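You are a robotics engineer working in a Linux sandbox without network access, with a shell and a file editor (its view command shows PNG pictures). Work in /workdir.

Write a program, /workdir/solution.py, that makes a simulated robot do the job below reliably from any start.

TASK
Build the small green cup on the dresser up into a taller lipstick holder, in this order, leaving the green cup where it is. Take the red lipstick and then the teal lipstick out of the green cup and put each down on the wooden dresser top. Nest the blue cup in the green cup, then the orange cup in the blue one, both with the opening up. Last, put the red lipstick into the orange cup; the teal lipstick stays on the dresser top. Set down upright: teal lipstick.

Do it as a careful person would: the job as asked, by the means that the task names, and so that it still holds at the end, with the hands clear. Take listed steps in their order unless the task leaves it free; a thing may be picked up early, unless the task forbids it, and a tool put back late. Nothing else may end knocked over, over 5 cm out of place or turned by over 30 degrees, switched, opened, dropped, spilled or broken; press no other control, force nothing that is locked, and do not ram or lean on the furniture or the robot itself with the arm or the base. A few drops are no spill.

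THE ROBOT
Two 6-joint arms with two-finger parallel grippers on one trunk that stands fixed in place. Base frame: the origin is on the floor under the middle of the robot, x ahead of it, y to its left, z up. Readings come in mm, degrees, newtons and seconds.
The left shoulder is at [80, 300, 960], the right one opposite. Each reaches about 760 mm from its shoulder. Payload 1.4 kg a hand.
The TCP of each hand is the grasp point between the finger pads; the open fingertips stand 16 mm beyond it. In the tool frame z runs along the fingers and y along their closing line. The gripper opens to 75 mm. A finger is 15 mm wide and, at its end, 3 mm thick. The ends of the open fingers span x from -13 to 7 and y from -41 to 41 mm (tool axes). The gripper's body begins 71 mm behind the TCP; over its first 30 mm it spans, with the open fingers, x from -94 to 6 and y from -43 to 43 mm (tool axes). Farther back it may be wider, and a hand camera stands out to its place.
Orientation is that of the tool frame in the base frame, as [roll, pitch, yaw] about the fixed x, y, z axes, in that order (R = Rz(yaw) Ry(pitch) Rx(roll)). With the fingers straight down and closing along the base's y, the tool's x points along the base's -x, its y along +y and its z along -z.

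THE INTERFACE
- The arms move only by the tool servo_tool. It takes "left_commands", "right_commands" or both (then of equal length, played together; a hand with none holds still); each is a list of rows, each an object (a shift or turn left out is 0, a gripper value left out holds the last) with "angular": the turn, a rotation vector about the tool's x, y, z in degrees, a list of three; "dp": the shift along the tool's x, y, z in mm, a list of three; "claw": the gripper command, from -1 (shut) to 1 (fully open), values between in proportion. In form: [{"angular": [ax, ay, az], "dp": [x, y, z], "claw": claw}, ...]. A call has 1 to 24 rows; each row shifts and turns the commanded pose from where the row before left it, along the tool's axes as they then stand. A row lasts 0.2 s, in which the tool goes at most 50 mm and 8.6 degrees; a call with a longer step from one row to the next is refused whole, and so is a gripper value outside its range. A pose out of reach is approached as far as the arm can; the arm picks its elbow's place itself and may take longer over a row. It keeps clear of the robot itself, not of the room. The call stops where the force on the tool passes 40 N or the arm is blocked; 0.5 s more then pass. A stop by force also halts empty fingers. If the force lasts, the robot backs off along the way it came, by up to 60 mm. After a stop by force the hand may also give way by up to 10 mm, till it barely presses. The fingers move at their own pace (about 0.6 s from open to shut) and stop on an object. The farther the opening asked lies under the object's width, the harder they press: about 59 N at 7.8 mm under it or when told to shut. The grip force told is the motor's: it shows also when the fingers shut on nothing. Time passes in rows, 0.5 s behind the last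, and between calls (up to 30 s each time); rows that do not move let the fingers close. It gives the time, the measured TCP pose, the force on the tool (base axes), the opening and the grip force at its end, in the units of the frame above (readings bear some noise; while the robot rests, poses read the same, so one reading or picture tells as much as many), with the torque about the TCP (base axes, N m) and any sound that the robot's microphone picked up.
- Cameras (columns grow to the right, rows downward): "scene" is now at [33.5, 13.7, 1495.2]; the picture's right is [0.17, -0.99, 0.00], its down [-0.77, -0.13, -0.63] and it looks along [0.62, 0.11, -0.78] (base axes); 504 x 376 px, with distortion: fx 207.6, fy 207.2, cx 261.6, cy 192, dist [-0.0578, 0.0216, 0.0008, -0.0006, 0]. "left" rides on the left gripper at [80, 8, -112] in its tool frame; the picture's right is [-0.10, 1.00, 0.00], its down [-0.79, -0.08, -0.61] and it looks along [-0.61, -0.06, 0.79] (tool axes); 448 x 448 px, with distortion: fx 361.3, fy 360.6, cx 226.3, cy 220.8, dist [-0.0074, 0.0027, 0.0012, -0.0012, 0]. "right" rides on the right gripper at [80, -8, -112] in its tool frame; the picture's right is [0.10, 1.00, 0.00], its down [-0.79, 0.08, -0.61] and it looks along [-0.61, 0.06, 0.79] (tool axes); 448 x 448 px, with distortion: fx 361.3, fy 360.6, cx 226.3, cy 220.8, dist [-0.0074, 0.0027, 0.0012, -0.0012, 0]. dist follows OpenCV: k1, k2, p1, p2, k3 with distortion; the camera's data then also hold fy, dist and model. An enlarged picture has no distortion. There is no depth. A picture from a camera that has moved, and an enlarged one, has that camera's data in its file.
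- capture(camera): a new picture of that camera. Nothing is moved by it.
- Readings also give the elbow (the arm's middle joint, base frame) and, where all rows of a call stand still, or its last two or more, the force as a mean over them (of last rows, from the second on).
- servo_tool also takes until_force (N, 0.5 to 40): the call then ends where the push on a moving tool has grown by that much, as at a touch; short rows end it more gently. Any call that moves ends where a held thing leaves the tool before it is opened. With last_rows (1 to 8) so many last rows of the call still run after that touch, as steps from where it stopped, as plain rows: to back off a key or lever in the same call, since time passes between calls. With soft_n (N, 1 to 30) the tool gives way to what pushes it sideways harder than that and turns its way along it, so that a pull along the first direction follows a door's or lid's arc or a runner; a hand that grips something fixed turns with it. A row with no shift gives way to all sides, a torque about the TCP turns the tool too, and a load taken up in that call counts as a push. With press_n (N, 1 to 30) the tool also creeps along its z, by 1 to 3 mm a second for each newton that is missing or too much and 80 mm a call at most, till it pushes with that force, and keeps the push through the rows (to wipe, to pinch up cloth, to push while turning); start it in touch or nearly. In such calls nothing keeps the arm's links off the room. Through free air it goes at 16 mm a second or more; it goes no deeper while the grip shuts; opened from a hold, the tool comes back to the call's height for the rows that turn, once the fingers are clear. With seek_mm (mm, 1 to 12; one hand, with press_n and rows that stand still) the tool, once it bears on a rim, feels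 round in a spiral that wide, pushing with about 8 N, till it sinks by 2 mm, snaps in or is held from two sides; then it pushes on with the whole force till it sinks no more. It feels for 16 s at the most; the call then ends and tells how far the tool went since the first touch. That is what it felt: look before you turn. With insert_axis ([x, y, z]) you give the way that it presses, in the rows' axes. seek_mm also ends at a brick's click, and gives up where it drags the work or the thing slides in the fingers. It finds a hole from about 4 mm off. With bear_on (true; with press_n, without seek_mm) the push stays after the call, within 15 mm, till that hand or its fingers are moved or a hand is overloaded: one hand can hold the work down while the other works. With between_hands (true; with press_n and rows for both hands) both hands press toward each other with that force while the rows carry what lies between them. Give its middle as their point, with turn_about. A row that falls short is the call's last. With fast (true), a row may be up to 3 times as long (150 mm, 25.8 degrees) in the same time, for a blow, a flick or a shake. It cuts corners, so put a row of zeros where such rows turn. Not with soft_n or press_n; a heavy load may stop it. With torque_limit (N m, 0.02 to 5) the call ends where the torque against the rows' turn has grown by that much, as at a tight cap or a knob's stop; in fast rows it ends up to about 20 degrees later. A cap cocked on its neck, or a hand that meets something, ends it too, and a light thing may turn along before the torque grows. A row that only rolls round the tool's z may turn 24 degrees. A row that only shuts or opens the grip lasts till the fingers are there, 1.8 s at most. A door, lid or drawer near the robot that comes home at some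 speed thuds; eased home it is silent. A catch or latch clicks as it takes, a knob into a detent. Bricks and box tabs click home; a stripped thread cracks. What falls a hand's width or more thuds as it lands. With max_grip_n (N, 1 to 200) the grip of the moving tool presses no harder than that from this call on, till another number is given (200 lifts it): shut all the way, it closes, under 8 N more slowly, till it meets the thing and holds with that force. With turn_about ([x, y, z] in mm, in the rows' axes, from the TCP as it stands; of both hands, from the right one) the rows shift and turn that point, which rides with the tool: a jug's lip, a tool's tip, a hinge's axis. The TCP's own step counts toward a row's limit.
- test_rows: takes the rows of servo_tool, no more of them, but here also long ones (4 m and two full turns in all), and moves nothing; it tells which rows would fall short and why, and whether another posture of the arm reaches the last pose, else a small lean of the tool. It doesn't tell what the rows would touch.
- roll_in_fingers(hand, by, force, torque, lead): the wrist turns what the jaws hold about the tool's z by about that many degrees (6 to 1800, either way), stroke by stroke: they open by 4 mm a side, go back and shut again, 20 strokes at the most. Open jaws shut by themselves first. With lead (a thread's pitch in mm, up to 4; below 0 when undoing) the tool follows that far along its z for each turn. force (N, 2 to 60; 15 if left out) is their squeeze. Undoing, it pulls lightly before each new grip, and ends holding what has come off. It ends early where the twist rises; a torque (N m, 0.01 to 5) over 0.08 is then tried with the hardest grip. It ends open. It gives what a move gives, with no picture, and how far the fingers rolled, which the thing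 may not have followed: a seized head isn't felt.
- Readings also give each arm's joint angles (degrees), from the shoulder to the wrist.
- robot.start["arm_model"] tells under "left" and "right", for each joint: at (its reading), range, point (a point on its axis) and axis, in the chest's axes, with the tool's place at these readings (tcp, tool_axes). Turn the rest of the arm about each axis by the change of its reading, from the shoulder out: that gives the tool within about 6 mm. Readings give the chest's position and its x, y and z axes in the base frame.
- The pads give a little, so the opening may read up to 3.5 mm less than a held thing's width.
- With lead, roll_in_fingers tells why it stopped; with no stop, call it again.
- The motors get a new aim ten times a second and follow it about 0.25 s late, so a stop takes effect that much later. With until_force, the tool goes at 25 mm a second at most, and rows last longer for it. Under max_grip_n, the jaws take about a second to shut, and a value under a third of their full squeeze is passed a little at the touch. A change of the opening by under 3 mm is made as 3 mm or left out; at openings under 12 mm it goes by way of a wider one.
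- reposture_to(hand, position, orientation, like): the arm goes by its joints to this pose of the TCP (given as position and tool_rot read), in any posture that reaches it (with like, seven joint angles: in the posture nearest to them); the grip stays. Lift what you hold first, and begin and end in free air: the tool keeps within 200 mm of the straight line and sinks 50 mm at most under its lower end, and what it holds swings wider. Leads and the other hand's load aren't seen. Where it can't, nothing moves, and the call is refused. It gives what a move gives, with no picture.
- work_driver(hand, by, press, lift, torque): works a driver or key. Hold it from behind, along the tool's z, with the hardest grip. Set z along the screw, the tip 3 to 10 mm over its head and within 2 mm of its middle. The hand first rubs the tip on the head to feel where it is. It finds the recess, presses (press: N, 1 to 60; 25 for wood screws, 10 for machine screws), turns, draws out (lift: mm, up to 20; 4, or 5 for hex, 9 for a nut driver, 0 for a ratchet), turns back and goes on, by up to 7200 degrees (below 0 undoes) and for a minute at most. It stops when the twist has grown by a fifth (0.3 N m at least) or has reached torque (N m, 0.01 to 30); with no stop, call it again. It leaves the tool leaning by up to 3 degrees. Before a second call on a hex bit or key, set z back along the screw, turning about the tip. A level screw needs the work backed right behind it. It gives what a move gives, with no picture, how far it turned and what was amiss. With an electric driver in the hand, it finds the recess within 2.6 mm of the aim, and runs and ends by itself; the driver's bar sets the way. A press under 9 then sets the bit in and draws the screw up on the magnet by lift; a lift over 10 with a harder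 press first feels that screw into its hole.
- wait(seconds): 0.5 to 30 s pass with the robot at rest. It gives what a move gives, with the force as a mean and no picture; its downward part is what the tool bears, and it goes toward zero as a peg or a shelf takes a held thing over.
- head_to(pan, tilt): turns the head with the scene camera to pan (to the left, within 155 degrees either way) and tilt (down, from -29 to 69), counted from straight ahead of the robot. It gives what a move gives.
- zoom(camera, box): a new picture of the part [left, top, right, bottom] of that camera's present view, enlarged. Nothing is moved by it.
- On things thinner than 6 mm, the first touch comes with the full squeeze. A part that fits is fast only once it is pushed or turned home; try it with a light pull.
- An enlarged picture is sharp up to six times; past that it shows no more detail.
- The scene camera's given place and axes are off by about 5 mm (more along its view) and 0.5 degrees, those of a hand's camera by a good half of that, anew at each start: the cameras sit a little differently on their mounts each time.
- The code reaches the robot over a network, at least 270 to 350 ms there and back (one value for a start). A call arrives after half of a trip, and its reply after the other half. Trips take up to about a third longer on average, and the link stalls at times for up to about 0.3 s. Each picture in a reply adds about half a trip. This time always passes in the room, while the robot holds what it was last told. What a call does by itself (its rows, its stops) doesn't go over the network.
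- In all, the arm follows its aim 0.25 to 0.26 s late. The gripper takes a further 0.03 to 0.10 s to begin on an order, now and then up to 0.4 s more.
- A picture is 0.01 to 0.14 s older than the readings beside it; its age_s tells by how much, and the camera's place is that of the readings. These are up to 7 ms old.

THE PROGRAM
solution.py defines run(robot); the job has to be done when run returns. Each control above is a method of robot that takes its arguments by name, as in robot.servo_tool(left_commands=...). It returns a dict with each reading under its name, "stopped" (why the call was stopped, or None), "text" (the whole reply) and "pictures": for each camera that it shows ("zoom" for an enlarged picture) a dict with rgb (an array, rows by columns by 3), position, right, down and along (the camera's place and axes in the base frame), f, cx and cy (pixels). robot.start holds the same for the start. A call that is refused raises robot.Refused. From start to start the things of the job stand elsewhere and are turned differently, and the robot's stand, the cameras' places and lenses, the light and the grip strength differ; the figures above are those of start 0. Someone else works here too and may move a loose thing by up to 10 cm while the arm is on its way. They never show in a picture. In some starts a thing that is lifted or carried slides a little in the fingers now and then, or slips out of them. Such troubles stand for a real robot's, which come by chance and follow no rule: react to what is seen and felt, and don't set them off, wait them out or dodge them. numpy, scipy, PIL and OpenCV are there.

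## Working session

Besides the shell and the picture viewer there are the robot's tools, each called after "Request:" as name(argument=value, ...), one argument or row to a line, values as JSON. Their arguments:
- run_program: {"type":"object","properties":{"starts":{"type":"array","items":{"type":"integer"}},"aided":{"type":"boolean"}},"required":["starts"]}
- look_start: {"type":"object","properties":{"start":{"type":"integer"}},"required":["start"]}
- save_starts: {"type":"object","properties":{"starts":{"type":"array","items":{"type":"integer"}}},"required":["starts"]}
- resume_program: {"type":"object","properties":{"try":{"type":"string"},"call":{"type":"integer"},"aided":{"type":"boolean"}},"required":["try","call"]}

Start 0 reads:
clock: 0.0
left_position: [398.1, 300.7, 885.3]
left_tool_rot: [-179.6, 0.4, -180.0]
left_force: [0.2, 0.3, 0.1]
left_torque: [0.0, -0.01, 0.02]
left_opening: 74.9
left_grip_force: 0.0
left_joint angles: [-0.3, 26.6, 0.0, 93.3, 59.7, 89.6, -0.3]
left_elbow: [197.8, 300.9, 1196.1]
right_position: [395.8, -300.6, 884.7]
right_tool_rot: [179.7, -0.2, 180.0]
right_force: [-0.5, -0.4, 0.2]
right_torque: [0.01, 0.0, -0.01]
right_opening: 74.9
right_grip_force: 0.0
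right_joint angles: [-0.2, 26.7, 0.0, 93.4, 60.0, 89.7, -0.3]
right_elbow: [199.2, -300.9, 1196.1]
chest position: [0.1, 0.2, 959.9]
chest axes: [[1.0, 0.0, 0.0], [0.0, 1.0, 0.0], [0.0, 0.0, 1.0]]
head pan, tilt: [9.7, 51.0]
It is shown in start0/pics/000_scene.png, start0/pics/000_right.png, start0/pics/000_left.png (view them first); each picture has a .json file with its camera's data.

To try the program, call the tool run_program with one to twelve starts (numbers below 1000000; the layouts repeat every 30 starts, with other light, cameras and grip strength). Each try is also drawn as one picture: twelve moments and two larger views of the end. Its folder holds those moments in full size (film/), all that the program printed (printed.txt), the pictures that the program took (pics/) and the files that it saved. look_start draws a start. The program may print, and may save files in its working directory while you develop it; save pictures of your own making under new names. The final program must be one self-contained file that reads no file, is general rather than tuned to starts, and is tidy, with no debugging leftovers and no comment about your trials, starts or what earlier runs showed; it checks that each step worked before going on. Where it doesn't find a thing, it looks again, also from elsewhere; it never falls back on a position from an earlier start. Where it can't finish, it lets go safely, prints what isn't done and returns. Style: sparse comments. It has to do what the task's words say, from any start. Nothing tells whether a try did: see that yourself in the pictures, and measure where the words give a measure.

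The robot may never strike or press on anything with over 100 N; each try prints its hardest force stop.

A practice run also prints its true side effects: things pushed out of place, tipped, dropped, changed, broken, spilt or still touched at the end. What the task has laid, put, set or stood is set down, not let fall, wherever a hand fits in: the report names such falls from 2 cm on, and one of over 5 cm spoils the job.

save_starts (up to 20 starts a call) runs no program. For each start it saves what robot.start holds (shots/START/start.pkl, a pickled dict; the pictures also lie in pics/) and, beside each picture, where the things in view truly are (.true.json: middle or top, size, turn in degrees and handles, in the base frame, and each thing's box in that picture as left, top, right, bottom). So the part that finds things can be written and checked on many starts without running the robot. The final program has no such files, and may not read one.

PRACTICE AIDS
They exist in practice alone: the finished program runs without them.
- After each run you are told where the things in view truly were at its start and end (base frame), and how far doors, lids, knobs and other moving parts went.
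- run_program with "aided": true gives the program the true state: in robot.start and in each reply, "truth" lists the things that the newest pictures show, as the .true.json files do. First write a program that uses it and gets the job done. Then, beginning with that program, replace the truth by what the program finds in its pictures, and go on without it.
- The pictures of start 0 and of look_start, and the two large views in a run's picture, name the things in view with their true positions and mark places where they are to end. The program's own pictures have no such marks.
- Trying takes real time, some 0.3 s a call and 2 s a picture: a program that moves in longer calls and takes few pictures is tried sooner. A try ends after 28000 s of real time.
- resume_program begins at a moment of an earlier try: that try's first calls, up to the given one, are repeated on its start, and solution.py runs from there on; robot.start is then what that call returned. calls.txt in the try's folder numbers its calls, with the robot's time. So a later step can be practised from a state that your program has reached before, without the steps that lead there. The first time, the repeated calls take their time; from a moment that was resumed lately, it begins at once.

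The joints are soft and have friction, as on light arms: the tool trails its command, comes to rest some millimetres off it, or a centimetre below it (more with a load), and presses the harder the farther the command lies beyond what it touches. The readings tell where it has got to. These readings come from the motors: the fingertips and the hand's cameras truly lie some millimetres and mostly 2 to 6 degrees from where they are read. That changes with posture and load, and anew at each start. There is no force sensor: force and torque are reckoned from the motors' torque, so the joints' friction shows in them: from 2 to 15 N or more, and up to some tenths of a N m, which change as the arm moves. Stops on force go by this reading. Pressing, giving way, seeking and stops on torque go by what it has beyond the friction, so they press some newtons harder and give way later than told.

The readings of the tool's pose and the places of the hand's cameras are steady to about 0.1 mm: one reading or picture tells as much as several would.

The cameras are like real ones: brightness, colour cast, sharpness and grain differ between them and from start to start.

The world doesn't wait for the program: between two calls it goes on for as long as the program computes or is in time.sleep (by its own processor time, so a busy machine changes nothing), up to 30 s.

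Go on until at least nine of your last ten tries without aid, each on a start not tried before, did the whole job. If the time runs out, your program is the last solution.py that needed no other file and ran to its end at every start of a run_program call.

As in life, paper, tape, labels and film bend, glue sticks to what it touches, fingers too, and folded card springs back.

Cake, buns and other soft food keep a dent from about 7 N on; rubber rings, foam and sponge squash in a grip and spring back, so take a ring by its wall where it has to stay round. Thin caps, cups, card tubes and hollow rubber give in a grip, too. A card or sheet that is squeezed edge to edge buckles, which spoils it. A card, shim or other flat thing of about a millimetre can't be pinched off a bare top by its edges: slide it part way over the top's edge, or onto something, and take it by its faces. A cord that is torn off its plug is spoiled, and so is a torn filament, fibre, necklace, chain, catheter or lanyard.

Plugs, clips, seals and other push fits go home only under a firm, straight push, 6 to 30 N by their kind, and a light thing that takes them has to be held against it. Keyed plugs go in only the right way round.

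```bash
cd /workdir; ls -laR . | head -50; cat start0/pics/*.json; nproc; free -g; python3 -V; pip list 2>/dev/null
```

```text
.:
total 16
drwxr-xr-x  4 agent agent 4096 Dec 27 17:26 .
drwxr-xr-x 22 root  root  4096 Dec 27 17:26 ..
drwxr-xr-x  2 agent agent 4096 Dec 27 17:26 pics
drwxr-xr-x  3 agent agent 4096 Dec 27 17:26 start0

./pics:
total 8
drwxr-xr-x 2 agent agent 4096 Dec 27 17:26 .
drwxr-xr-x 4 agent agent 4096 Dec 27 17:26 ..

./start0:
total 12
drwxr-xr-x 3 agent agent 4096 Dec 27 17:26 .
drwxr-xr-x 4 agent agent 4096 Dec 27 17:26 ..
drwxr-xr-x 2 agent agent 4096 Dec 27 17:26 pics

./start0/pics:
total 808
drwxr-xr-x 2 agent agent   4096 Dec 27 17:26 .
drwxr-xr-x 3 agent agent   4096 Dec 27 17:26 ..
-rw-r--r-- 1 agent agent    274 Jan  1  1970 000_left.json
-rw-r--r-- 1 agent agent 232998 Jan  1  1970 000_left.png
-rw-r--r-- 1 agent agent    274 Jan  1  1970 000_right.json
-rw-r--r-- 1 agent agent 239794 Jan  1  1970 000_right.png
-rw-r--r-- 1 agent agent    273 Jan  1  1970 000_scene.json
-rw-r--r-- 1 agent agent 327916 Jan  1  1970 000_scene.png
{"position": [316.9, 309.6, 995.3], "right": [0.0983, 0.9951, -0.0071], "down": [0.7837, -0.073, 0.6168], "along": [0.6134, -0.0662, -0.787], "f": 361.3, "cx": 226.3, "cy": 220.8, "fy": 360.6, "dist": [-0.0074, 0.0027, 0.0012, -0.0012, 0], "model": "radial", "age_s": 0.031}{"position": [316.2, -310.2, 995.2], "right": [-0.0972, 0.9953, 0.0044], "down": [0.7897, 0.0744, 0.609], "along": [0.6058, 0.0627, -0.7932], "f": 361.3, "cx": 226.3, "cy": 220.8, "fy": 360.6, "dist": [-0.0074, 0.0027, 0.0012, -0.0012, 0], "model": "radial", "age_s": 0.032}{"position": [33.5, 13.7, 1495.2], "right": [0.1689, -0.9856, 0.0], "down": [-0.7655, -0.1311, -0.6299], "along": [0.6208, 0.1064, -0.7767], "f": 207.6, "cx": 261.6, "cy": 192.0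, "fy": 207.2, "dist": [-0.0578, 0.0216, 0.0008, -0.0006, 0], "model": "radial", "age_s": 0.025}2
               total        used        free      shared  buff/cache   available
Mem:               3           0           3           0           0           3
Swap:              0           0           0
Python 3.13.15
```

View /workdir/start0/pics/000_scene.png

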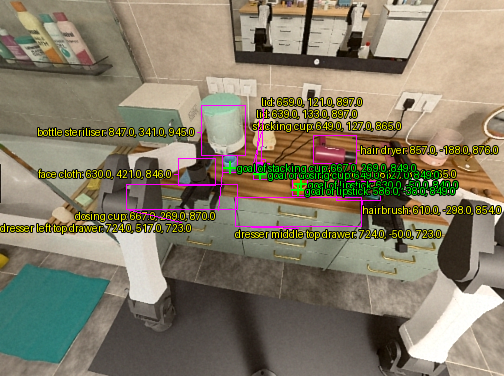

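View /workdir/start0/pics/000_left.png

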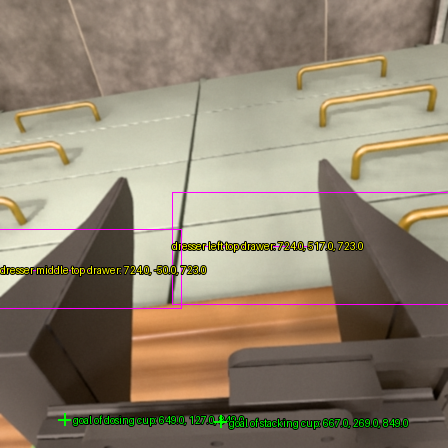

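View /workdir/start0/pics/000_right.png

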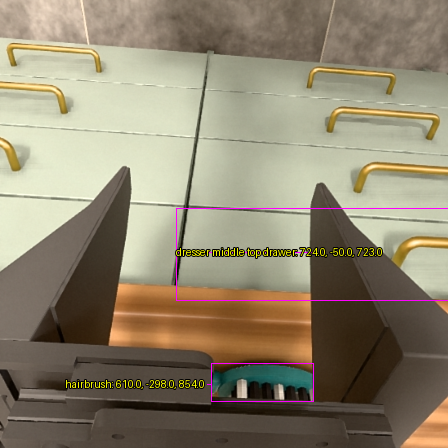

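Request:
save_starts(
  starts=[0,1,2,3,4,5,6,7,8,9,10,11,12,13,14,15,16,17,18,19],
)

```text
shots/0: start.pkl, pics/000_scene.true.json, pics/000_right.true.json, pics/000_left.true.json
shots/1: start.pkl, pics/000_scene.true.json, pics/000_right.true.json, pics/000_left.true.json
shots/2: start.pkl, pics/000_scene.true.json, pics/000_right.true.json, pics/000_left.true.json
shots/3: start.pkl, pics/000_scene.true.json, pics/000_right.true.json, pics/000_left.true.json
shots/4: start.pkl, pics/000_scene.true.json, pics/000_right.true.json, pics/000_left.true.json
shots/5: start.pkl, pics/000_scene.true.json, pics/000_right.true.json, pics/000_left.true.json
shots/6: start.pkl, pics/000_scene.true.json, pics/000_right.true.json, pics/000_left.true.json
shots/7: start.pkl, pics/000_scene.true.json, pics/000_right.true.json, pics/000_left.true.json
shots/8: start.pkl, pics/000_scene.true.json, pics/000_right.true.json, pics/000_left.true.json
shots/9: start.pkl, pics/000_scene.true.json, pics/000_right.true.json, pics/000_left.true.json
shots/10: start.pkl, pics/000_scene.true.json, pics/000_right.true.json, pics/000_left.true.json
shots/11: start.pkl, pics/000_scene.true.json, pics/000_right.true.json, pics/000_left.true.json
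shots/12: start.pkl, pics/000_scene.true.json, pics/000_right.true.json, pics/000_left.true.json
shots/13: start.pkl, pics/000_scene.true.json, pics/000_right.true.json, pics/000_left.true.json
shots/14: start.pkl, pics/000_scene.true.json, pics/000_right.true.json, pics/000_left.true.json
shots/15: start.pkl, pics/000_scene.true.json, pics/000_right.true.json, pics/000_left.true.json
shots/16: start.pkl, pics/000_scene.true.json, pics/000_right.true.json, pics/000_left.true.json
shots/17: start.pkl, pics/000_scene.true.json, pics/000_right.true.json, pics/000_left.true.json
shots/18: start.pkl, pics/000_scene.true.json, pics/000_right.true.json, pics/000_left.true.json
shots/19: start.pkl, pics/000_scene.true.json, pics/000_right.true.json, pics/000_left.true.json
```

Request:
look_start(
  start=1,
)

```text
clock: 0.0
left_position: [394.3, 300.4, 888.8]
left_tool_rot: [179.7, -0.6, 179.6]
left_force: [0.0, 0.2, 0.3]
left_torque: [0.02, -0.01, -0.02]
left_opening: 75.0
left_grip_force: 0.0
left_joint angles: [0.1, 26.5, 0.0, 92.8, 61.3, 90.3, -0.2]
left_elbow: [198.0, 300.0, 1195.9]
right_position: [397.6, -300.5, 884.7]
right_tool_rot: [179.6, 0.1, -180.0]
right_force: [-0.2, -0.1, 0.9]
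right_torque: [-0.01, -0.04, 0.01]
right_opening: 75.0
right_grip_force: 0.1
right_joint angles: [-0.3, 26.7, 0.0, 93.3, 59.9, 89.6, -0.3]
right_elbow: [199.1, -301.0, 1196.0]
chest position: [-0.0, -0.1, 960.0]
chest axes: [[1.0, 0.0, 0.0], [0.0, 1.0, 0.0], [0.0, 0.0, 1.0]]
head pan, tilt: [0.2, 37.7]
pictures: runs/002_start1/pics/000_scene.png, runs/002_start1/pics/000_right.png, runs/002_start1/pics/000_left.png
```

```bash
cd /workdir; ls; ls shots/0 shots/0/pics runs/*; cat shots/0/pics/000_scene.true.json; echo; python3 -c "
import pickle
d=pickle.load(open('shots/0/start.pkl','rb'))
for k,v in d.items():
    if k=='pictures':
        for c,p in v.items(): print(c,{a:(b.shape if hasattr(b,'shape') else b) for a,b in p.items()})
    else: print(k,':',v)
"
```

```text
pics
runs
shots
start0
runs/002_start1:
pics

shots/0:
pics
start.pkl

shots/0/pics:
000_left.json
000_left.png
000_left.true.json
000_right.json
000_right.png
000_right.true.json
000_scene.json
000_scene.png
000_scene.true.json
{"time_s": 0.0, "things": [{"name": "dressing counter", "top": [630.0, -50.0, 840.0], "size": [1620.0, 160.0], "yaw": -90.0}, {"name": "dosing cup", "centre": [667.0, 269.0, 870.0], "size": [60.0, 57.0, 60.0], "yaw": -137.0, "tilt": 0, "foot_top_z": [840.0, 900.0], "box": [222, 155, 237, 172]}, {"name": "stacking cup", "centre": [649.0, 127.0, 865.0], "size": [66.0, 63.0, 51.0], "yaw": -119.0, "tilt": 0, "foot_top_z": [840.0, 891.0], "box": [253, 163, 269, 179]}, {"name": "stacking cup", "centre": [586.0, -38.0, 865.0], "size": [58.0, 55.0, 51.0], "yaw": -26.0, "tilt": 0, "foot_top_z": [840.0, 891.0], "box": [292, 177, 307, 195]}, {"name": "hairbrush", "centre": [610.0, -298.0, 854.0], "size": [72.0, 204.0, 28.0], "yaw": -10.0, "tilt": 0, "foot_top_z": [840.0, 868.0], "box":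 [336, 181, 380, 200]}, {"name": "face cloth", "centre": [630.0, 421.0, 846.0], "corners": [[714.0, 364.0, 843.0], [723.0, 453.0, 843.0], [546.0, 477.0, 843.0], [535.0, 388.0, 843.0]], "top_z": 851.0, "own_corners": [[546.0, 477.0, 843.0], [546.0, 473.0, 849.0], [723.0, 449.0, 849.0], [723.0, 453.0, 843.0]], "lies_open": 0.53, "box": [178, 158, 215, 185]}, {"name": "lid", "centre": [639.0, 133.0, 897.0], "size": [21.0, 21.0, 48.0], "yaw": -119.0, "tilt": 0, "foot_top_z": [873.0, 921.0], "box": [256, 162, 262, 172]}, {"name": "lid", "centre": [659.0, 121.0, 897.0], "size": [21.0, 21.0, 48.0], "yaw": -119.0, "tilt": 0, "foot_top_z": [873.0, 921.0], "box": [261, 159, 265, 171]}, {"name": "dresser left top drawer", "centre": [724.0, 517.0, 723.0], "handles": [[519.0, 517.0, 757.0]], "moves": "slides", "axis": [-1.0, 0.0, 0.0], "now": 0.0, "shut_open": [0.0, 335.0], "box": [126, 184, 237, 209]}, {"name": "hair dryer", "centre": [857.0, -188.0, 876.0], "size": [185.0, 188.0, 71.0], "yaw": -90.0, "tilt": 1, "foot_top_z": [838.0, 914.0], "handles": [[900.0, -140.0, 858.0]], "box": [313, 135, 356, 163]}, {"name": "dresser middle top drawer", "centre": [724.0, -50.0, 723.0], "handles": [[519.0, -50.0, 757.0]], "moves": "slides", "axis": [-1.0, 0.0, 0.0], "now": 0.0, "shut_open": [0.0, 335.0], "box": [235, 197, 361, 226]}, {"name": "bottle steriliser", "centre": [847.0, 341.0, 945.0], "size": [188.0, 194.0, 210.0], "yaw": -102.0, "tilt": 0, "foot_top_z": [840.0, 1050.0], "box": [201, 105, 245, 155]}]}
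stopped : None
text : clock: 0.0
left_position: [398.1, 300.7, 885.3]
left_tool_rot: [-179.6, 0.4, -180.0]
left_force: [0.2, 0.3, 0.1]
left_torque: [0.0, -0.01, 0.02]
left_opening: 74.9
left_grip_force: 0.0
left_joint angles: [-0.3, 26.6, 0.0, 93.3, 59.7, 89.6, -0.3]
left_elbow: [197.8, 300.9, 1196.1]
right_position: [395.8, -300.6, 884.7]
right_tool_rot: [179.7, -0.2, 180.0]
right_force: [-0.5, -0.4, 0.2]
right_torque: [0.01, 0.0, -0.01]
right_opening: 74.9
right_grip_force: 0.0
right_joint angles: [-0.2, 26.7, 0.0, 93.4, 60.0, 89.7, -0.3]
right_elbow: [199.2, -300.9, 1196.1]
chest position: [0.1, 0.2, 959.9]
chest axes: [[1.0, 0.0, 0.0], [0.0, 1.0, 0.0], [0.0, 0.0, 1.0]]
head pan, tilt: [9.7, 51.0]
clock : 0.0
left_position : [398.1, 300.7, 885.3]
left_tool_rot : [-179.6, 0.4, -180.0]
left_force : [0.2, 0.3, 0.1]
left_torque : [0.0, -0.01, 0.02]
left_opening : 74.9
left_grip_force : 0.0
left_joint angles : [-0.3, 26.6, 0.0, 93.3, 59.7, 89.6, -0.3]
left_elbow : [197.8, 300.9, 1196.1]
right_position : [395.8, -300.6, 884.7]
right_tool_rot : [179.7, -0.2, 180.0]
right_force : [-0.5, -0.4, 0.2]
right_torque : [0.01, 0.0, -0.01]
right_opening : 74.9
right_grip_force : 0.0
right_joint angles : [-0.2, 26.7, 0.0, 93.4, 60.0, 89.7, -0.3]
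right_elbow : [199.2, -300.9, 1196.1]
chest position : [0.1, 0.2, 959.9]
chest axes : [[1.0, 0.0, 0.0], [0.0, 1.0, 0.0], [0.0, 0.0, 1.0]]
head pan, tilt : [9.7, 51.0]
scene {'position': (3,), 'right': (3,), 'down': (3,), 'along': (3,), 'f': 207.6, 'cx': 261.6, 'cy': 192.0, 'fy': 207.2, 'dist': (5,), 'model': 'radial', 'age_s': 0.025, 'rgb': (376, 504, 3)}
right {'position': (3,), 'right': (3,), 'down': (3,), 'along': (3,), 'f': 361.3, 'cx': 226.3, 'cy': 220.8, 'fy': 360.6, 'dist': (5,), 'model': 'radial', 'age_s': 0.032, 'rgb': (448, 448, 3)}
left {'position': (3,), 'right': (3,), 'down': (3,), 'along': (3,), 'f': 361.3, 'cx': 226.3, 'cy': 220.8, 'fy': 360.6, 'dist': (5,), 'model': 'radial', 'age_s': 0.031, 'rgb': (448, 448, 3)}
arm_model : {'left': {'at': [-0.27, 26.6, 0.0, 93.32, 59.71, 89.62, -0.27], 'range': [[-148.0, 173.0], [-88.0, 118.0], [0.0, 0.0], [2.0, 175.0], [-88.0, 88.0], [2.0, 178.0], [-118.0, 118.0]], 'point': [[60.0, 300.0, -40.9], [80.0, 300.1, 0.0], [80.0, 300.1, 0.0], [198.2, 300.6, 236.1], [440.5, 301.8, 165.8], [480.5, 302.0, 92.1], [441.2, 301.6, 56.5]], 'axis': [[0.0, 0.0, -1.0], [-0.0047, 1.0, 0.0], [0.0, 0.0, 0.0], [-0.0047, 1.0, 0.0], [-0.0047, 1.0, 0.0], [1.0, 0.0047, 0.0064], [-0.0064, 0.0065, 1.0]], 'slides': [False, False, False, False, False, False, False], 'tcp': [398.0, 300.7, -74.7], 'tool_axes': [[-1.0, 0.0, -0.0064], [0.0001, 1.0, -0.0065], [0.0064, -0.0065, -1.0]]}, 'right': {'at': [-0.23, 26.74, 0.0, 93.43, 60.04, 89.73, -0.26], 'range': [[-148.0, 173.0], [-88.0, 118.0], [0.0, 0.0], [2.0, 175.0], [-88.0, 88.0], [2.0, 178.0], [-118.0, 118.0]], 'point': [[60.0, -300.0, -40.9], [80.0, -300.1, 0.0], [80.0, -300.1, 0.0], [198.8, -300.5, 235.8], [440.8, -301.5, 164.5], [480.0, -301.7, 90.4], [440.4, -301.3, 55.2]], 'axis': [[0.0, 0.0, 1.0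], [0.0039, 1.0, 0.0], [0.0, 0.0, 0.0], [0.0039, 1.0, 0.0], [0.0039, 1.0, 0.0], [-1.0, 0.0039, 0.0036], [-0.0036, 0.0047, -1.0]], 'slides': [False, False, False, False, False, False, False], 'tcp': [395.9, -300.7, -75.6], 'tool_axes': [[-1.0, -0.0007, 0.0036], [-0.0007, 1.0, 0.0047], [-0.0036, 0.0047, -1.0]]}}
```

View /workdir/runs/002_start1/pics/000_scene.png

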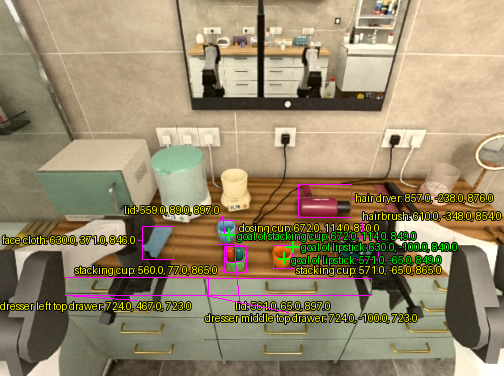

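Request:
save_starts(
  starts=[20,21,22,23,24,25,26,27,28,29],
)

```text
shots/20: start.pkl, pics/000_scene.true.json, pics/000_right.true.json, pics/000_left.true.json
shots/21: start.pkl, pics/000_scene.true.json, pics/000_right.true.json, pics/000_left.true.json
shots/22: start.pkl, pics/000_scene.true.json, pics/000_right.true.json, pics/000_left.true.json
shots/23: start.pkl, pics/000_scene.true.json, pics/000_right.true.json, pics/000_left.true.json
shots/24: start.pkl, pics/000_scene.true.json, pics/000_right.true.json, pics/000_left.true.json
shots/25: start.pkl, pics/000_scene.true.json, pics/000_right.true.json, pics/000_left.true.json
shots/26: start.pkl, pics/000_scene.true.json, pics/000_right.true.json, pics/000_left.true.json
shots/27: start.pkl, pics/000_scene.true.json, pics/000_right.true.json, pics/000_left.true.json
shots/28: start.pkl, pics/000_scene.true.json, pics/000_right.true.json, pics/000_left.true.json
shots/29: start.pkl, pics/000_scene.true.json, pics/000_right.true.json, pics/000_left.true.json
```

```bash
cd /workdir; cat > tab.py <<'E'
import json,pickle
for s in range(30):
    t=json.load(open(f'shots/{s}/pics/000_scene.true.json'))['things']
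    d=pickle.load(open(f'shots/{s}/start.pkl','rb'))
    print(s,'head',d['head pan, tilt'], 'L',d['left_position'],'R',d['right_position'])
    for x in t:
        if 'drawer' in x['name']: continue
        print('    ',x['name'],x.get('centre',x.get('top')),x.get('size'),x.get('yaw'),x.get('tilt'),x.get('foot_top_z'))
E
python3 tab.py | head -150
python3 - <<'E'
import json,pickle,cv2,numpy as np
ims=[]
for s in range(30):
    d=pickle.load(open(f'/workdir/shots/{s}/start.pkl','rb'))
    t=json.load(open(f'/workdir/shots/{s}/pics/000_scene.true.json'))['things']
    b=np.array([x['box'] for x in t if 'cup' in x['name']])
    c=[(b[:,0].min()+b[:,2].max())//2,(b[:,1].min()+b[:,3].max())//2]
    im=d['pictures']['scene']['rgb']
    cr=cv2.getRectSubPix(im,(130,70),(float(c[0]),float(c[1])))
    cr=cv2.resize(cr,None,fx=3,fy=3,interpolation=cv2.INTER_CUBIC)
    cv2.putText(cr,str(s),(3,20),0,0.7,(255,255,0),2)
    ims.append(cr)
M=np.vstack([np.hstack(ims[i*5:i*5+5]) for i in range(6)])
cv2.imwrite('/workdir/pics/all.png',M[...,::-1])
E
```

```text
0 head [9.7, 51.0] L [398.1, 300.7, 885.3] R [395.8, -300.6, 884.7]
     dressing counter [630.0, -50.0, 840.0] [1620.0, 160.0] -90.0 None None
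     dosing cup [667.0, 269.0, 870.0] [60.0, 57.0, 60.0] -137.0 0 [840.0, 900.0]
     stacking cup [649.0, 127.0, 865.0] [66.0, 63.0, 51.0] -119.0 0 [840.0, 891.0]
     stacking cup [586.0, -38.0, 865.0] [58.0, 55.0, 51.0] -26.0 0 [840.0, 891.0]
     hairbrush [610.0, -298.0, 854.0] [72.0, 204.0, 28.0] -10.0 0 [840.0, 868.0]
     face cloth [630.0, 421.0, 846.0] None None None None
     lid [639.0, 133.0, 897.0] [21.0, 21.0, 48.0] -119.0 0 [873.0, 921.0]
     lid [659.0, 121.0, 897.0] [21.0, 21.0, 48.0] -119.0 0 [873.0, 921.0]
     hair dryer [857.0, -188.0, 876.0] [185.0, 188.0, 71.0] -90.0 1 [838.0, 914.0]
     bottle steriliser [847.0, 341.0, 945.0] [188.0, 194.0, 210.0] -102.0 0 [840.0, 1050.0]
1 head [0.2, 37.7] L [394.3, 300.4, 888.8] R [397.6, -300.5, 884.7]
     dressing counter [630.0, -100.0, 840.0] [1620.0, 160.0] -90.0 None None
     dosing cup [672.0, 114.0, 870.0] [60.0, 57.0, 60.0] 109.0 0 [840.0, 900.0]
     stacking cup [560.0, 77.0, 865.0] [66.0, 63.0, 51.0] 3.0 0 [840.0, 891.0]
     stacking cup [571.0, -65.0, 865.0] [58.0, 55.0, 51.0] 159.0 0 [840.0, 891.0]
     hairbrush [610.0, -348.0, 854.0] [72.0, 204.0, 28.0] -10.0 0 [840.0, 868.0]
     face cloth [630.0, 371.0, 846.0] None None None None
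     lid [559.0, 89.0, 897.0] [21.0, 21.0, 48.0] 3.0 0 [873.0, 921.0]
     lid [561.0, 65.0, 897.0] [21.0, 21.0, 48.0] 3.0 0 [873.0, 921.0]
     hair dryer [857.0, -238.0, 876.0] [185.0, 188.0, 71.0] -90.0 1 [838.0, 914.0]
2 head [8.0, 52.6] L [396.9, 303.1, 884.8] R [394.3, -302.5, 884.6]
     dressing counter [630.0, -50.0, 840.0] [1620.0, 160.0] -90.0 None None
     dosing cup [574.0, 247.0, 870.0] [60.0, 57.0, 60.0] -172.0 0 [840.0, 900.0]
     stacking cup [664.0, 136.0, 865.0] [66.0, 63.0, 51.0] -169.0 0 [840.0, 891.0]
     stacking cup [630.0, -126.0, 865.0] [58.0, 55.0, 51.0] -50.0 0 [840.0, 891.0]
     hairbrush [610.0, -298.0, 854.0] [72.0, 204.0, 28.0] -10.0 0 [840.0, 868.0]
     face cloth [630.0, 421.0, 846.0] None None None None
     lid [662.0, 147.0, 897.0] [21.0, 21.0, 48.0] -169.0 0 [873.0, 921.0]
     lid [666.0, 125.0, 897.0] [21.0, 21.0, 48.0] -169.0 0 [873.0, 921.0]
     clip-in hair piece [622.0, -653.0, 841.0] None None None None
     hair dryer [857.0, -188.0, 876.0] [185.0, 188.0, 71.0] -90.0 1 [838.0, 914.0]
3 head [7.6, 58.0] L [397.1, 300.7, 884.7] R [396.9, -302.9, 884.1]
     dosing cup [555.0, 155.0, 870.0] [60.0, 57.0, 60.0] 112.0 0 [840.0, 900.0]
     stacking cup [604.0, 45.0, 865.0] [66.0, 63.0, 51.0] 24.0 0 [840.0, 891.0]
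     stacking cup [563.0, -79.0, 865.0] [58.0, 55.0, 51.0] -41.0 0 [840.0, 891.0]
     hairbrush [560.0, -348.0, 854.0] [72.0, 204.0, 28.0] -10.0 0 [840.0, 868.0]
     face cloth [580.0, 371.0, 846.0] None None None None
     lid [599.0, 56.0, 897.0] [21.0, 21.0, 48.0] 24.0 0 [873.0, 921.0]
     face cloth [580.0, 581.0, 846.0] None None None None
     lid [609.0, 35.0, 897.0] [21.0, 21.0, 48.0] 24.0 0 [873.0, 921.0]
     hair dryer [807.0, -238.0, 876.0] [185.0, 188.0, 71.0] -90.0 1 [838.0, 914.0]
     bottle steriliser [797.0, 291.0, 945.0] [188.0, 194.0, 210.0] -102.0 0 [840.0, 1050.0]
     hot towel cabinet door [689.0, 578.0, 981.0] None None None None
     bottle steriliser lid [798.0, 290.0, 1058.0] None None None None
     clip-in hair piece [572.0, -703.0, 841.0] None None None None
4 head [23.1, 45.9] L [398.5, 298.9, 885.5] R [397.2, -302.9, 884.4]
     dressing counter [580.0, -50.0, 840.0] [1620.0, 160.0] -90.0 None None
     dosing cup [546.0, 276.0, 870.0] [60.0, 57.0, 60.0] 49.0 0 [840.0, 900.0]
     stacking cup [586.0, 109.0, 865.0] [66.0, 63.0, 51.0] 30.0 0 [840.0, 891.0]
     stacking cup [543.0, -91.0, 865.0] [58.0, 55.0, 51.0] -49.0 0 [840.0, 891.0]
     hairbrush [560.0, -298.0, 854.0] [72.0, 204.0, 28.0] -10.0 0 [840.0, 868.0]
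     face cloth [580.0, 421.0, 846.0] None None None None
     lid [580.0, 119.0, 897.0] [21.0, 21.0, 48.0] 30.0 0 [873.0, 921.0]
     lid [592.0, 99.0, 897.0] [21.0, 21.0, 48.0] 30.0 0 [873.0, 921.0]
     hair dryer [807.0, -188.0, 876.0] [185.0, 188.0, 71.0] -90.0 1 [838.0, 914.0]
     clip-in hair piece [572.0, -653.0, 841.0] None None None None
     bottle steriliser [797.0, 341.0, 945.0] [188.0, 194.0, 210.0] -102.0 0 [840.0, 1050.0]
     straightener arm [787.0, -500.0, 889.0] None None None None
     heat-proof mat [785.0, -500.0, 842.0] [110.0, 300.0, 4.0] -90.0 0 [840.0, 844.0]
     bottle steriliser lid [798.0, 340.0, 1058.0] None None None None
5 head [-20.4, 62.5] L [398.6, 298.0, 884.4] R [398.3, -302.0, 884.2]
     dressing counter [530.0, -100.0, 840.0] [1620.0, 160.0] -90.0 None None
     dosing cup [483.0, 94.0, 870.0] [60.0, 57.0, 60.0] -18.0 0 [840.0, 900.0]
     stacking cup [483.0, -34.0, 865.0] [66.0, 63.0, 51.0] -85.0 0 [840.0, 891.0]
     stacking cup [512.0, -129.0, 865.0] [58.0, 55.0, 51.0] -69.0 0 [840.0, 891.0]
     hairbrush [510.0, -348.0, 854.0] [72.0, 204.0, 28.0] -10.0 0 [840.0, 868.0]
     face cloth [530.0, 371.0, 846.0] None None None None
     lid [472.0, -35.0, 897.0] [21.0, 21.0, 48.0] -85.0 0 [873.0, 921.0]
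     lid [494.0, -33.0, 897.0] [21.0, 21.0, 48.0] -85.0 0 [873.0, 921.0]
     face cloth [530.0, 581.0, 846.0] None None None None
     hair dryer [757.0, -238.0, 876.0] [185.0, 188.0, 71.0] -90.0 1 [838.0, 914.0]
     bottle steriliser [747.0, 291.0, 945.0] [188.0, 194.0, 210.0] -102.0 0 [840.0, 1050.0]
     hot towel cabinet door [639.0, 578.0, 981.0] None None None None
     bottle steriliser lid [748.0, 290.0, 1058.0] None None None None
6 head [-6.6, 39.3] L [397.6, 298.0, 884.9] R [396.5, -301.4, 884.5]
     dressing counter [580.0, -100.0, 840.0] [1620.0, 160.0] -90.0 None None
     dosing cup [529.0, 188.0, 870.0] [60.0, 57.0, 60.0] 64.0 0 [840.0, 900.0]
     stacking cup [534.0, 69.0, 865.0] [66.0, 63.0, 51.0] -29.0 0 [840.0, 891.0]
     stacking cup [605.0, -187.0, 865.0] [58.0, 55.0, 51.0] -81.0 0 [840.0, 891.0]
     hairbrush [560.0, -348.0, 854.0] [72.0, 204.0, 28.0] -10.0 0 [840.0, 868.0]
     face cloth [580.0, 371.0, 846.0] None None None None
     lid [540.0, 79.0, 897.0] [21.0, 21.0, 48.0] -29.0 0 [873.0, 921.0]
     lid [528.0, 59.0, 897.0] [21.0, 21.0, 48.0] -29.0 0 [873.0, 921.0]
     face cloth [580.0, 581.0, 846.0] None None None None
     hair dryer [807.0, -238.0, 876.0] [185.0, 188.0, 71.0] -90.0 1 [838.0, 914.0]
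     bottle steriliser [797.0, 291.0, 945.0] [188.0, 194.0, 210.0] -102.0 0 [840.0, 1050.0]
     hot towel cabinet door [689.0, 578.0, 981.0] None None None None
     bottle steriliser lid [798.0, 290.0, 1058.0] None None None None
7 head [-2.1, 49.9] L [399.1, 300.7, 884.9] R [397.3, -300.0, 884.3]
     dosing cup [559.0, 75.0, 870.0] [60.0, 57.0, 60.0] -9.0 0 [840.0, 900.0]
     stacking cup [517.0, -8.0, 865.0] [66.0, 63.0, 51.0] 99.0 0 [840.0, 891.0]
     stacking cup [523.0, -141.0, 865.0] [58.0, 55.0, 51.0] -155.0 0 [840.0, 891.0]
     face cloth [530.0, 321.0, 846.0] None None None None
     hairbrush [510.0, -398.0, 854.0] [72.0, 204.0, 28.0] -10.0 0 [840.0, 868.0]
     face cloth [530.0, 531.0, 846.0] None None None None
     lid [506.0, -10.0, 897.0] [21.0, 21.0, 48.0] 99.0 0 [873.0, 921.0]
     hair dryer [757.0, -288.0, 876.0] [185.0, 188.0, 71.0] -90.0 1 [838.0, 914.0]
     lid [528.0, -6.0, 897.0] [21.0, 21.0, 48.0] 99.0 0 [873.0, 921.0]
     hot towel cabinet door [639.0, 528.0, 981.0] None None None None
     bottle steriliser [747.0, 241.0, 945.0] [188.0, 194.0, 210.0] -102.0 0 [840.0, 1050.0]
     hair dryer switch [764.0, -240.0, 877.0] None None None None
     bottle steriliser lid [748.0, 240.0, 1058.0] None None None None
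8 head [11.8, 44.2] L [393.6, 297.6, 892.1] R [393.8, -299.8, 884.5]
     dressing counter [580.0, -100.0, 840.0] [1620.0, 160.0] -90.0 None None
     dosing cup [526.0, 115.0, 870.0] [60.0, 57.0, 60.0] -152.0 0 [840.0, 900.0]
     stacking cup [638.0, 72.0, 865.0] [66.0, 63.0, 51.0] 156.0 0 [840.0, 891.0]
     stacking cup [562.0, -171.0, 865.0] [58.0, 55.0, 51.0] 101.0 0 [840.0, 891.0]
     hairbrush [560.0, -348.0, 854.0] [72.0, 204.0, 28.0] -10.0 0 [840.0, 868.0]
     face cloth [580.0, 371.0, 846.0] None None None None
     lid [643.0, 83.0, 897.0] [21.0, 21.0, 48.0] 156.0 0 [873.0, 921.0]
     lid [633.0, 61.0, 897.0] [21.0, 21.0, 48.0] 156.0 0 [873.0, 921.0]
     face cloth [580.0, 581.0, 846.0] None None None None
     hair dryer [807.0, -238.0, 876.0] [185.0, 188.0, 71.0] -90.0 1 [838.0, 914.0]
     bottle steriliser [797.0, 291.0, 945.0] [188.0, 194.0, 210.0] -102.0 0 [840.0, 1050.0]
     hot towel cabinet door [689.0, 578.0, 981.0] None None None None
     bottle steriliser lid [798.0, 290.0, 1058.0] None None None None
9 head [4.3, 39.9] L [397.4, 303.0, 885.1] R [396.3, -299.5, 884.2]
     dressing counter [630.0, -150.0, 840.0] [1620.0, 160.0] -90.0 None None
     dosing cup [604.0, 215.0, 870.0] [60.0, 57.0, 60.0] -118.0 0 [840.0, 900.0]
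     stacking cup [647.0, 5.0, 865.0] [66.0, 63.0, 51.0] 167.0 0 [840.0, 891.0]
     stacking cup [554.0, -212.0, 865.0] [58.0, 55.0, 51.0] 174.0 0 [840.0, 891.0]
     hairbrush [610.0, -398.0, 854.0] [72.0, 204.0, 28.0] -10.0 0 [840.0, 868.0]
     face cloth [630.0, 321.0, 846.0] None None None None
     face cloth [630.0, 531.0, 846.0] None None None None
     lid [649.0, 16.0, 897.0] [21.0, 21.0, 48.0] 167.0 0 [873.0, 921.0]
     lid [644.0, -6.0, 897.0] [21.0, 21.0, 48.0] 167.0 0 [873.0, 921.0]
     hair dryer [857.0, -288.0, 876.0] [185.0, 188.0, 71.0] -90.0 1 [838.0, 914.0]
     hot towel cabinet door [739.0, 528.0, 981.0] None None None None
10 head [-3.2, 49.5] L [398.2, 301.0, 885.5] R [393.6, -303.0, 884.7]
     dressing counter [580.0, -100.0, 840.0] [1620.0, 160.0] -90.0 None None
     dosing cup [548.0, 231.0, 870.0] [60.0, 57.0, 60.0] -174.0 0 [840.0, 900.0]
     stacking cup [537.0, 130.0, 865.0] [66.0, 63.0, 51.0] -45.0 0 [840.0, 891.0]
     stacking cup [527.0, -129.0, 865.0] [58.0, 55.0, 51.0] 11.0 0 [840.0, 891.0]
     hairbrush [560.0, -348.0, 854.0] [72.0, 204.0, 28.0] -10.0 0 [840.0, 868.0]
     face cloth [580.0, 371.0, 846.0] None None None None
     lid [545.0, 138.0, 897.0] [21.0, 21.0, 48.0] -45.0 0 [873.0, 921.0]
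     lid [529.0, 122.0, 897.0] [21.0, 21.0, 48.0] -45.0 0 [873.0, 921.0]
     face cloth [580.0, 581.0, 846.0] None None None None
     hair dryer [807.0, -238.0, 876.0] [185.0, 188.0, 71.0] -90.0 1 [838.0, 914.0]
     bottle steriliser [797.0, 291.0, 945.0] [188.0, 194.0, 210.0] -102.0 0 [840.0, 1050.0]
     hot towel cabinet door [689.0, 578.0, 981.0] None None None None
     bottle steriliser lid [798.0, 290.0, 1058.0] None None None None
11 head [11.4, 48.1] L [394.8, 300.4, 888.9] R [397.5, -302.3, 884.7]
     dressing counter [580.0, -100.0, 840.0] [1620.0, 160.0] -90.0 None None
     dosing cup [558.0, 240.0, 870.0] [60.0, 57.0, 60.0] -52.0 0 [840.0, 900.0]
     stacking cup [556.0, 40.0, 865.0] [66.0, 63.0, 51.0] 44.0 0 [840.0, 891.0]
     stacking cup [627.0, -171.0, 865.0] [58.0, 55.0, 51.0] -132.0 0 [840.0, 891.0]
     hairbrush [560.0, -348.0, 854.0] [72.0, 204.0, 28.0] -10.0 0 [840.0, 868.0]
     face cloth [580.0, 371.0, 846.0] None None None NoneTraceback (most recent call last):
  File "/workdir/tab.py", line 8, in <module>
    print('    ',x['name'],x.get('centre',x.get('top')),x.get('size'),x.get('yaw'),x.get('tilt'),x.get('foot_top_z'))
    ~~~~~^^^^^^^^^^^^^^^^^^^^^^^^^^^^^^^^^^^^^^^^^^^^^^^^^^^^^^^^^^^^^^^^^^^^^^^^^^^^^^^^^^^^^^^^^^^^^^^^^^^^^^^^^^^^
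BrokenPipeError: [Errno 32] Broken pipe
```

View /workdir/pics/all.png

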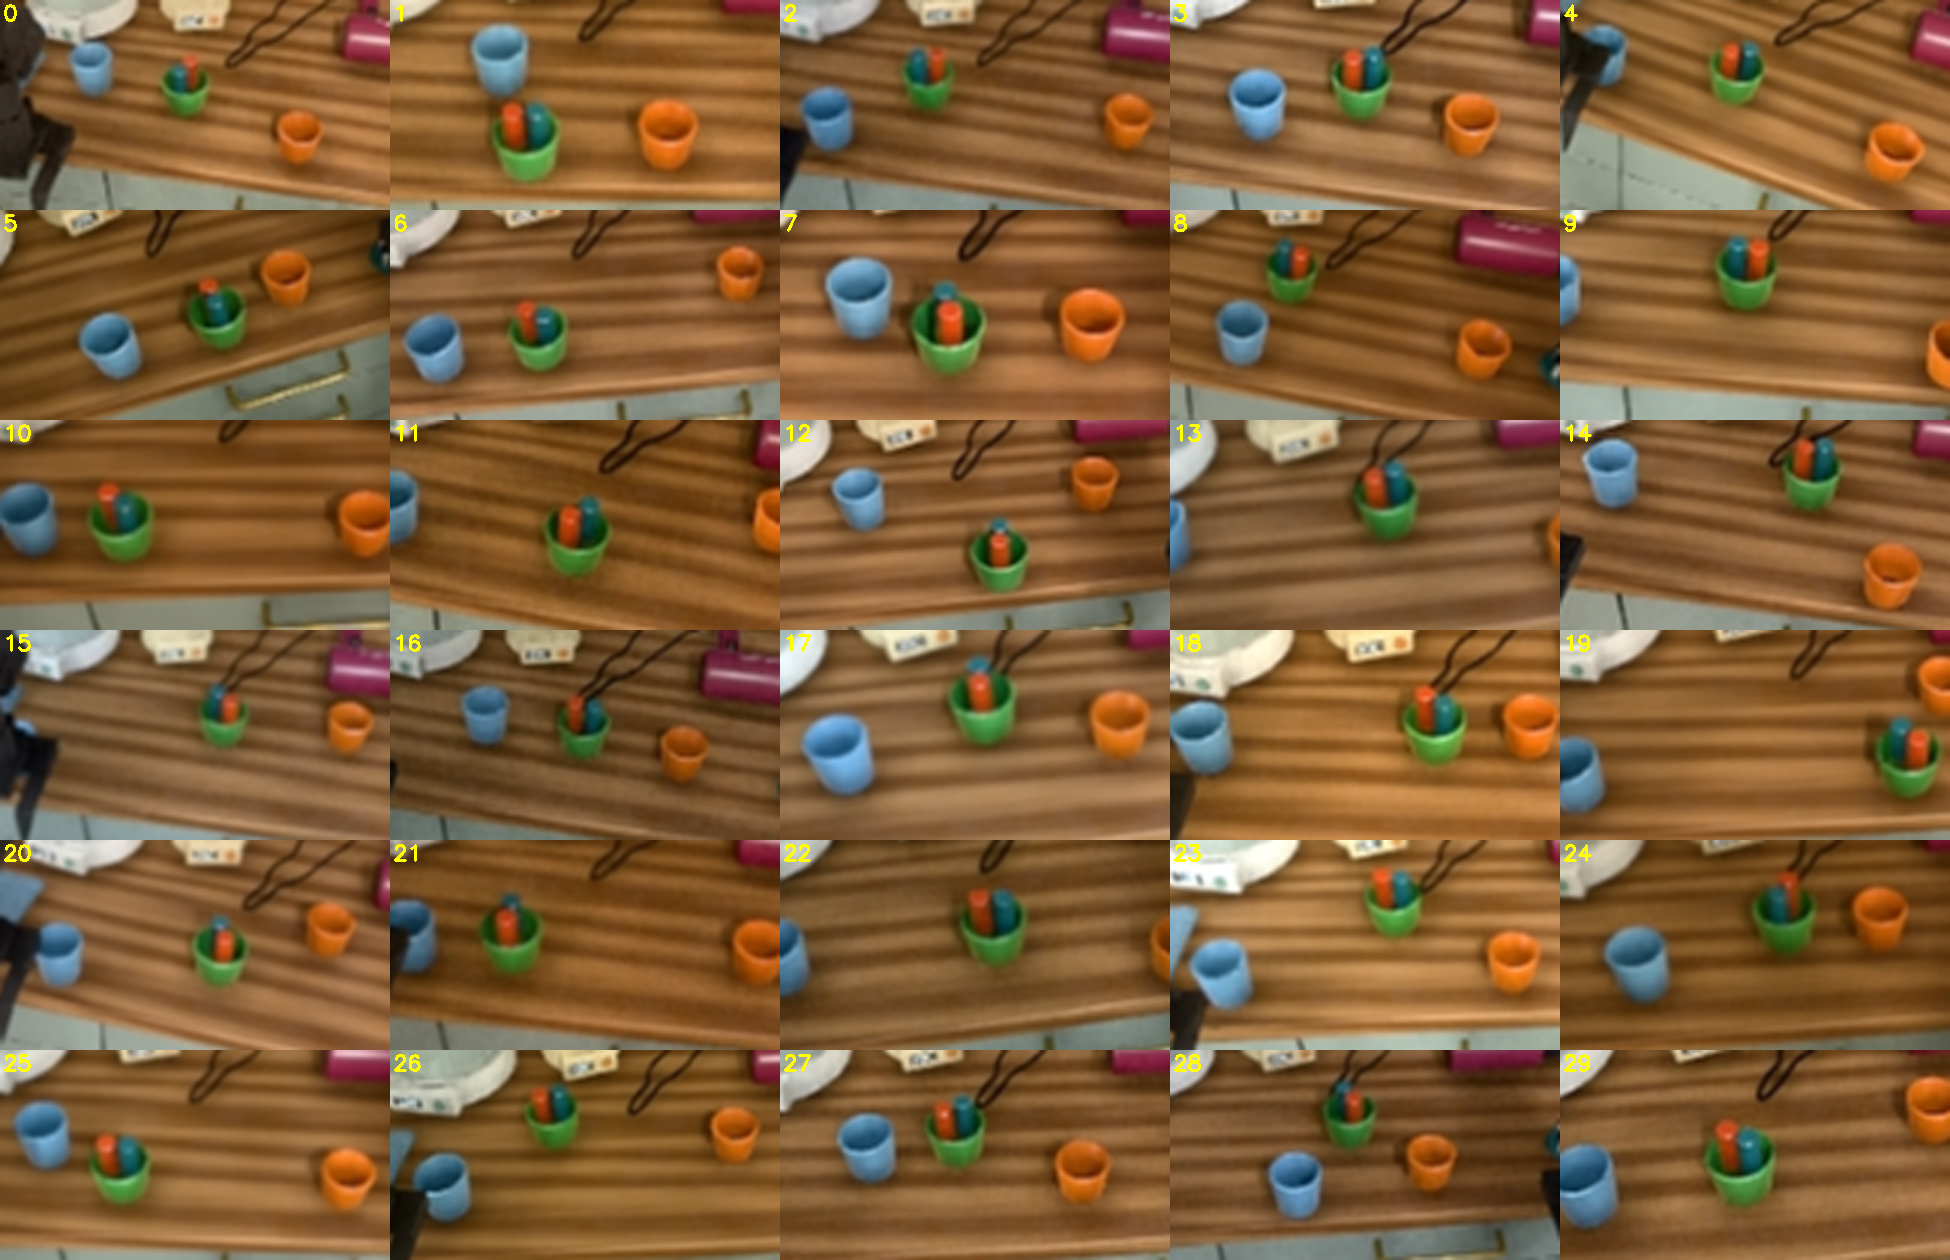

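```bash
cd /workdir; cat > tab.py <<'E'
import json,pickle,numpy as np
for s in range(30):
    t=json.load(open(f'shots/{s}/pics/000_scene.true.json'))['things']
    g=lambda f:[x for x in t if f(x)]
    b=g(lambda x:x['name']=='dosing cup'); gr=g(lambda x:x['name']=='stacking cup' and x['size'][0]>62); o=g(lambda x:x['name']=='stacking cup' and x['size'][0]<62)
    hb=g(lambda x:x['name']=='hairbrush'); hd=g(lambda x:x['name']=='hair dryer')
    P=lambda l:l[0]['centre'][:2] if l else None
    print(s,'B',P(b),'G',P(gr),gr[0]['yaw'],'O',P(o),'hb',P(hb),'hd',P(hd),[ (x['name'],x['size']) for x in t if ('lip' in x['name'])], {tuple(x['size']) for x in t if 'cup' in x['name'] or x['name']=='lid'}=={(60,57,60),(66,63,51),(58,55,51),(21,21,48)})
E
python3 tab.py
cat > solution.py <<'E'
import numpy as np
def run(robot):
    print(robot.start.get('truth'))
    r=robot.head_to(pan=5,tilt=48)
    print(r['text']); print(r['pictures'].keys())
    p=r['pictures']['scene']
    for t in r['truth']['things'] if isinstance(r['truth'],dict) else r['truth']:
        if 'cup' in t['name']:
            b=t['box']; cx=(b[0]+b[2])/2; cy=(b[1]+b[3])/2
            z=robot.zoom(camera='scene',box=[cx-30,cy-25,cx+30,cy+25])
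            print({k:(v.shape if k=='rgb' else v) for k,v in z['pictures']['zoom'].items()})
            print(z['text'])
    z=robot.zoom(camera='scene',box=[170,120,350,250])
    print({k:(v.shape if k=='rgb' else v) for k,v in z['pictures']['zoom'].items()})
    r=robot.servo_tool(left_commands=[{'dp':[0,0,-40]}]*4,right_commands=[{'dp':[0,0,-40]}]*4)
    print(r['text']); print(r['pictures'].keys()); print(r.keys())
    r=robot.test_rows(left_commands=[{'dp':[-200,-200,0]},{'dp':[0,0,100]},{'dp':[-100,0,0]}])
    print(r)
E
```

```text
0 B [667.0, 269.0] G [649.0, 127.0] -119.0 O [586.0, -38.0] hb [610.0, -298.0] hd [857.0, -188.0] [] True
1 B [672.0, 114.0] G [560.0, 77.0] 3.0 O [571.0, -65.0] hb [610.0, -348.0] hd [857.0, -238.0] [] TrueTraceback (most recent call last):
  File "/workdir/tab.py", line 8, in <module>
    print(s,'B',P(b),'G',P(gr),gr[0]['yaw'],'O',P(o),'hb',P(hb),'hd',P(hd),[ (x['name'],x['size']) for x in t if ('lip' in x['name'])], {tuple(x['size']) for x in t if 'cup' in x['name'] or x['name']=='lid'}=={(60,57,60),(66,63,51),(58,55,51),(21,21,48)})
                                                                                        ~^^^^^^^^
KeyError: 'size'
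```

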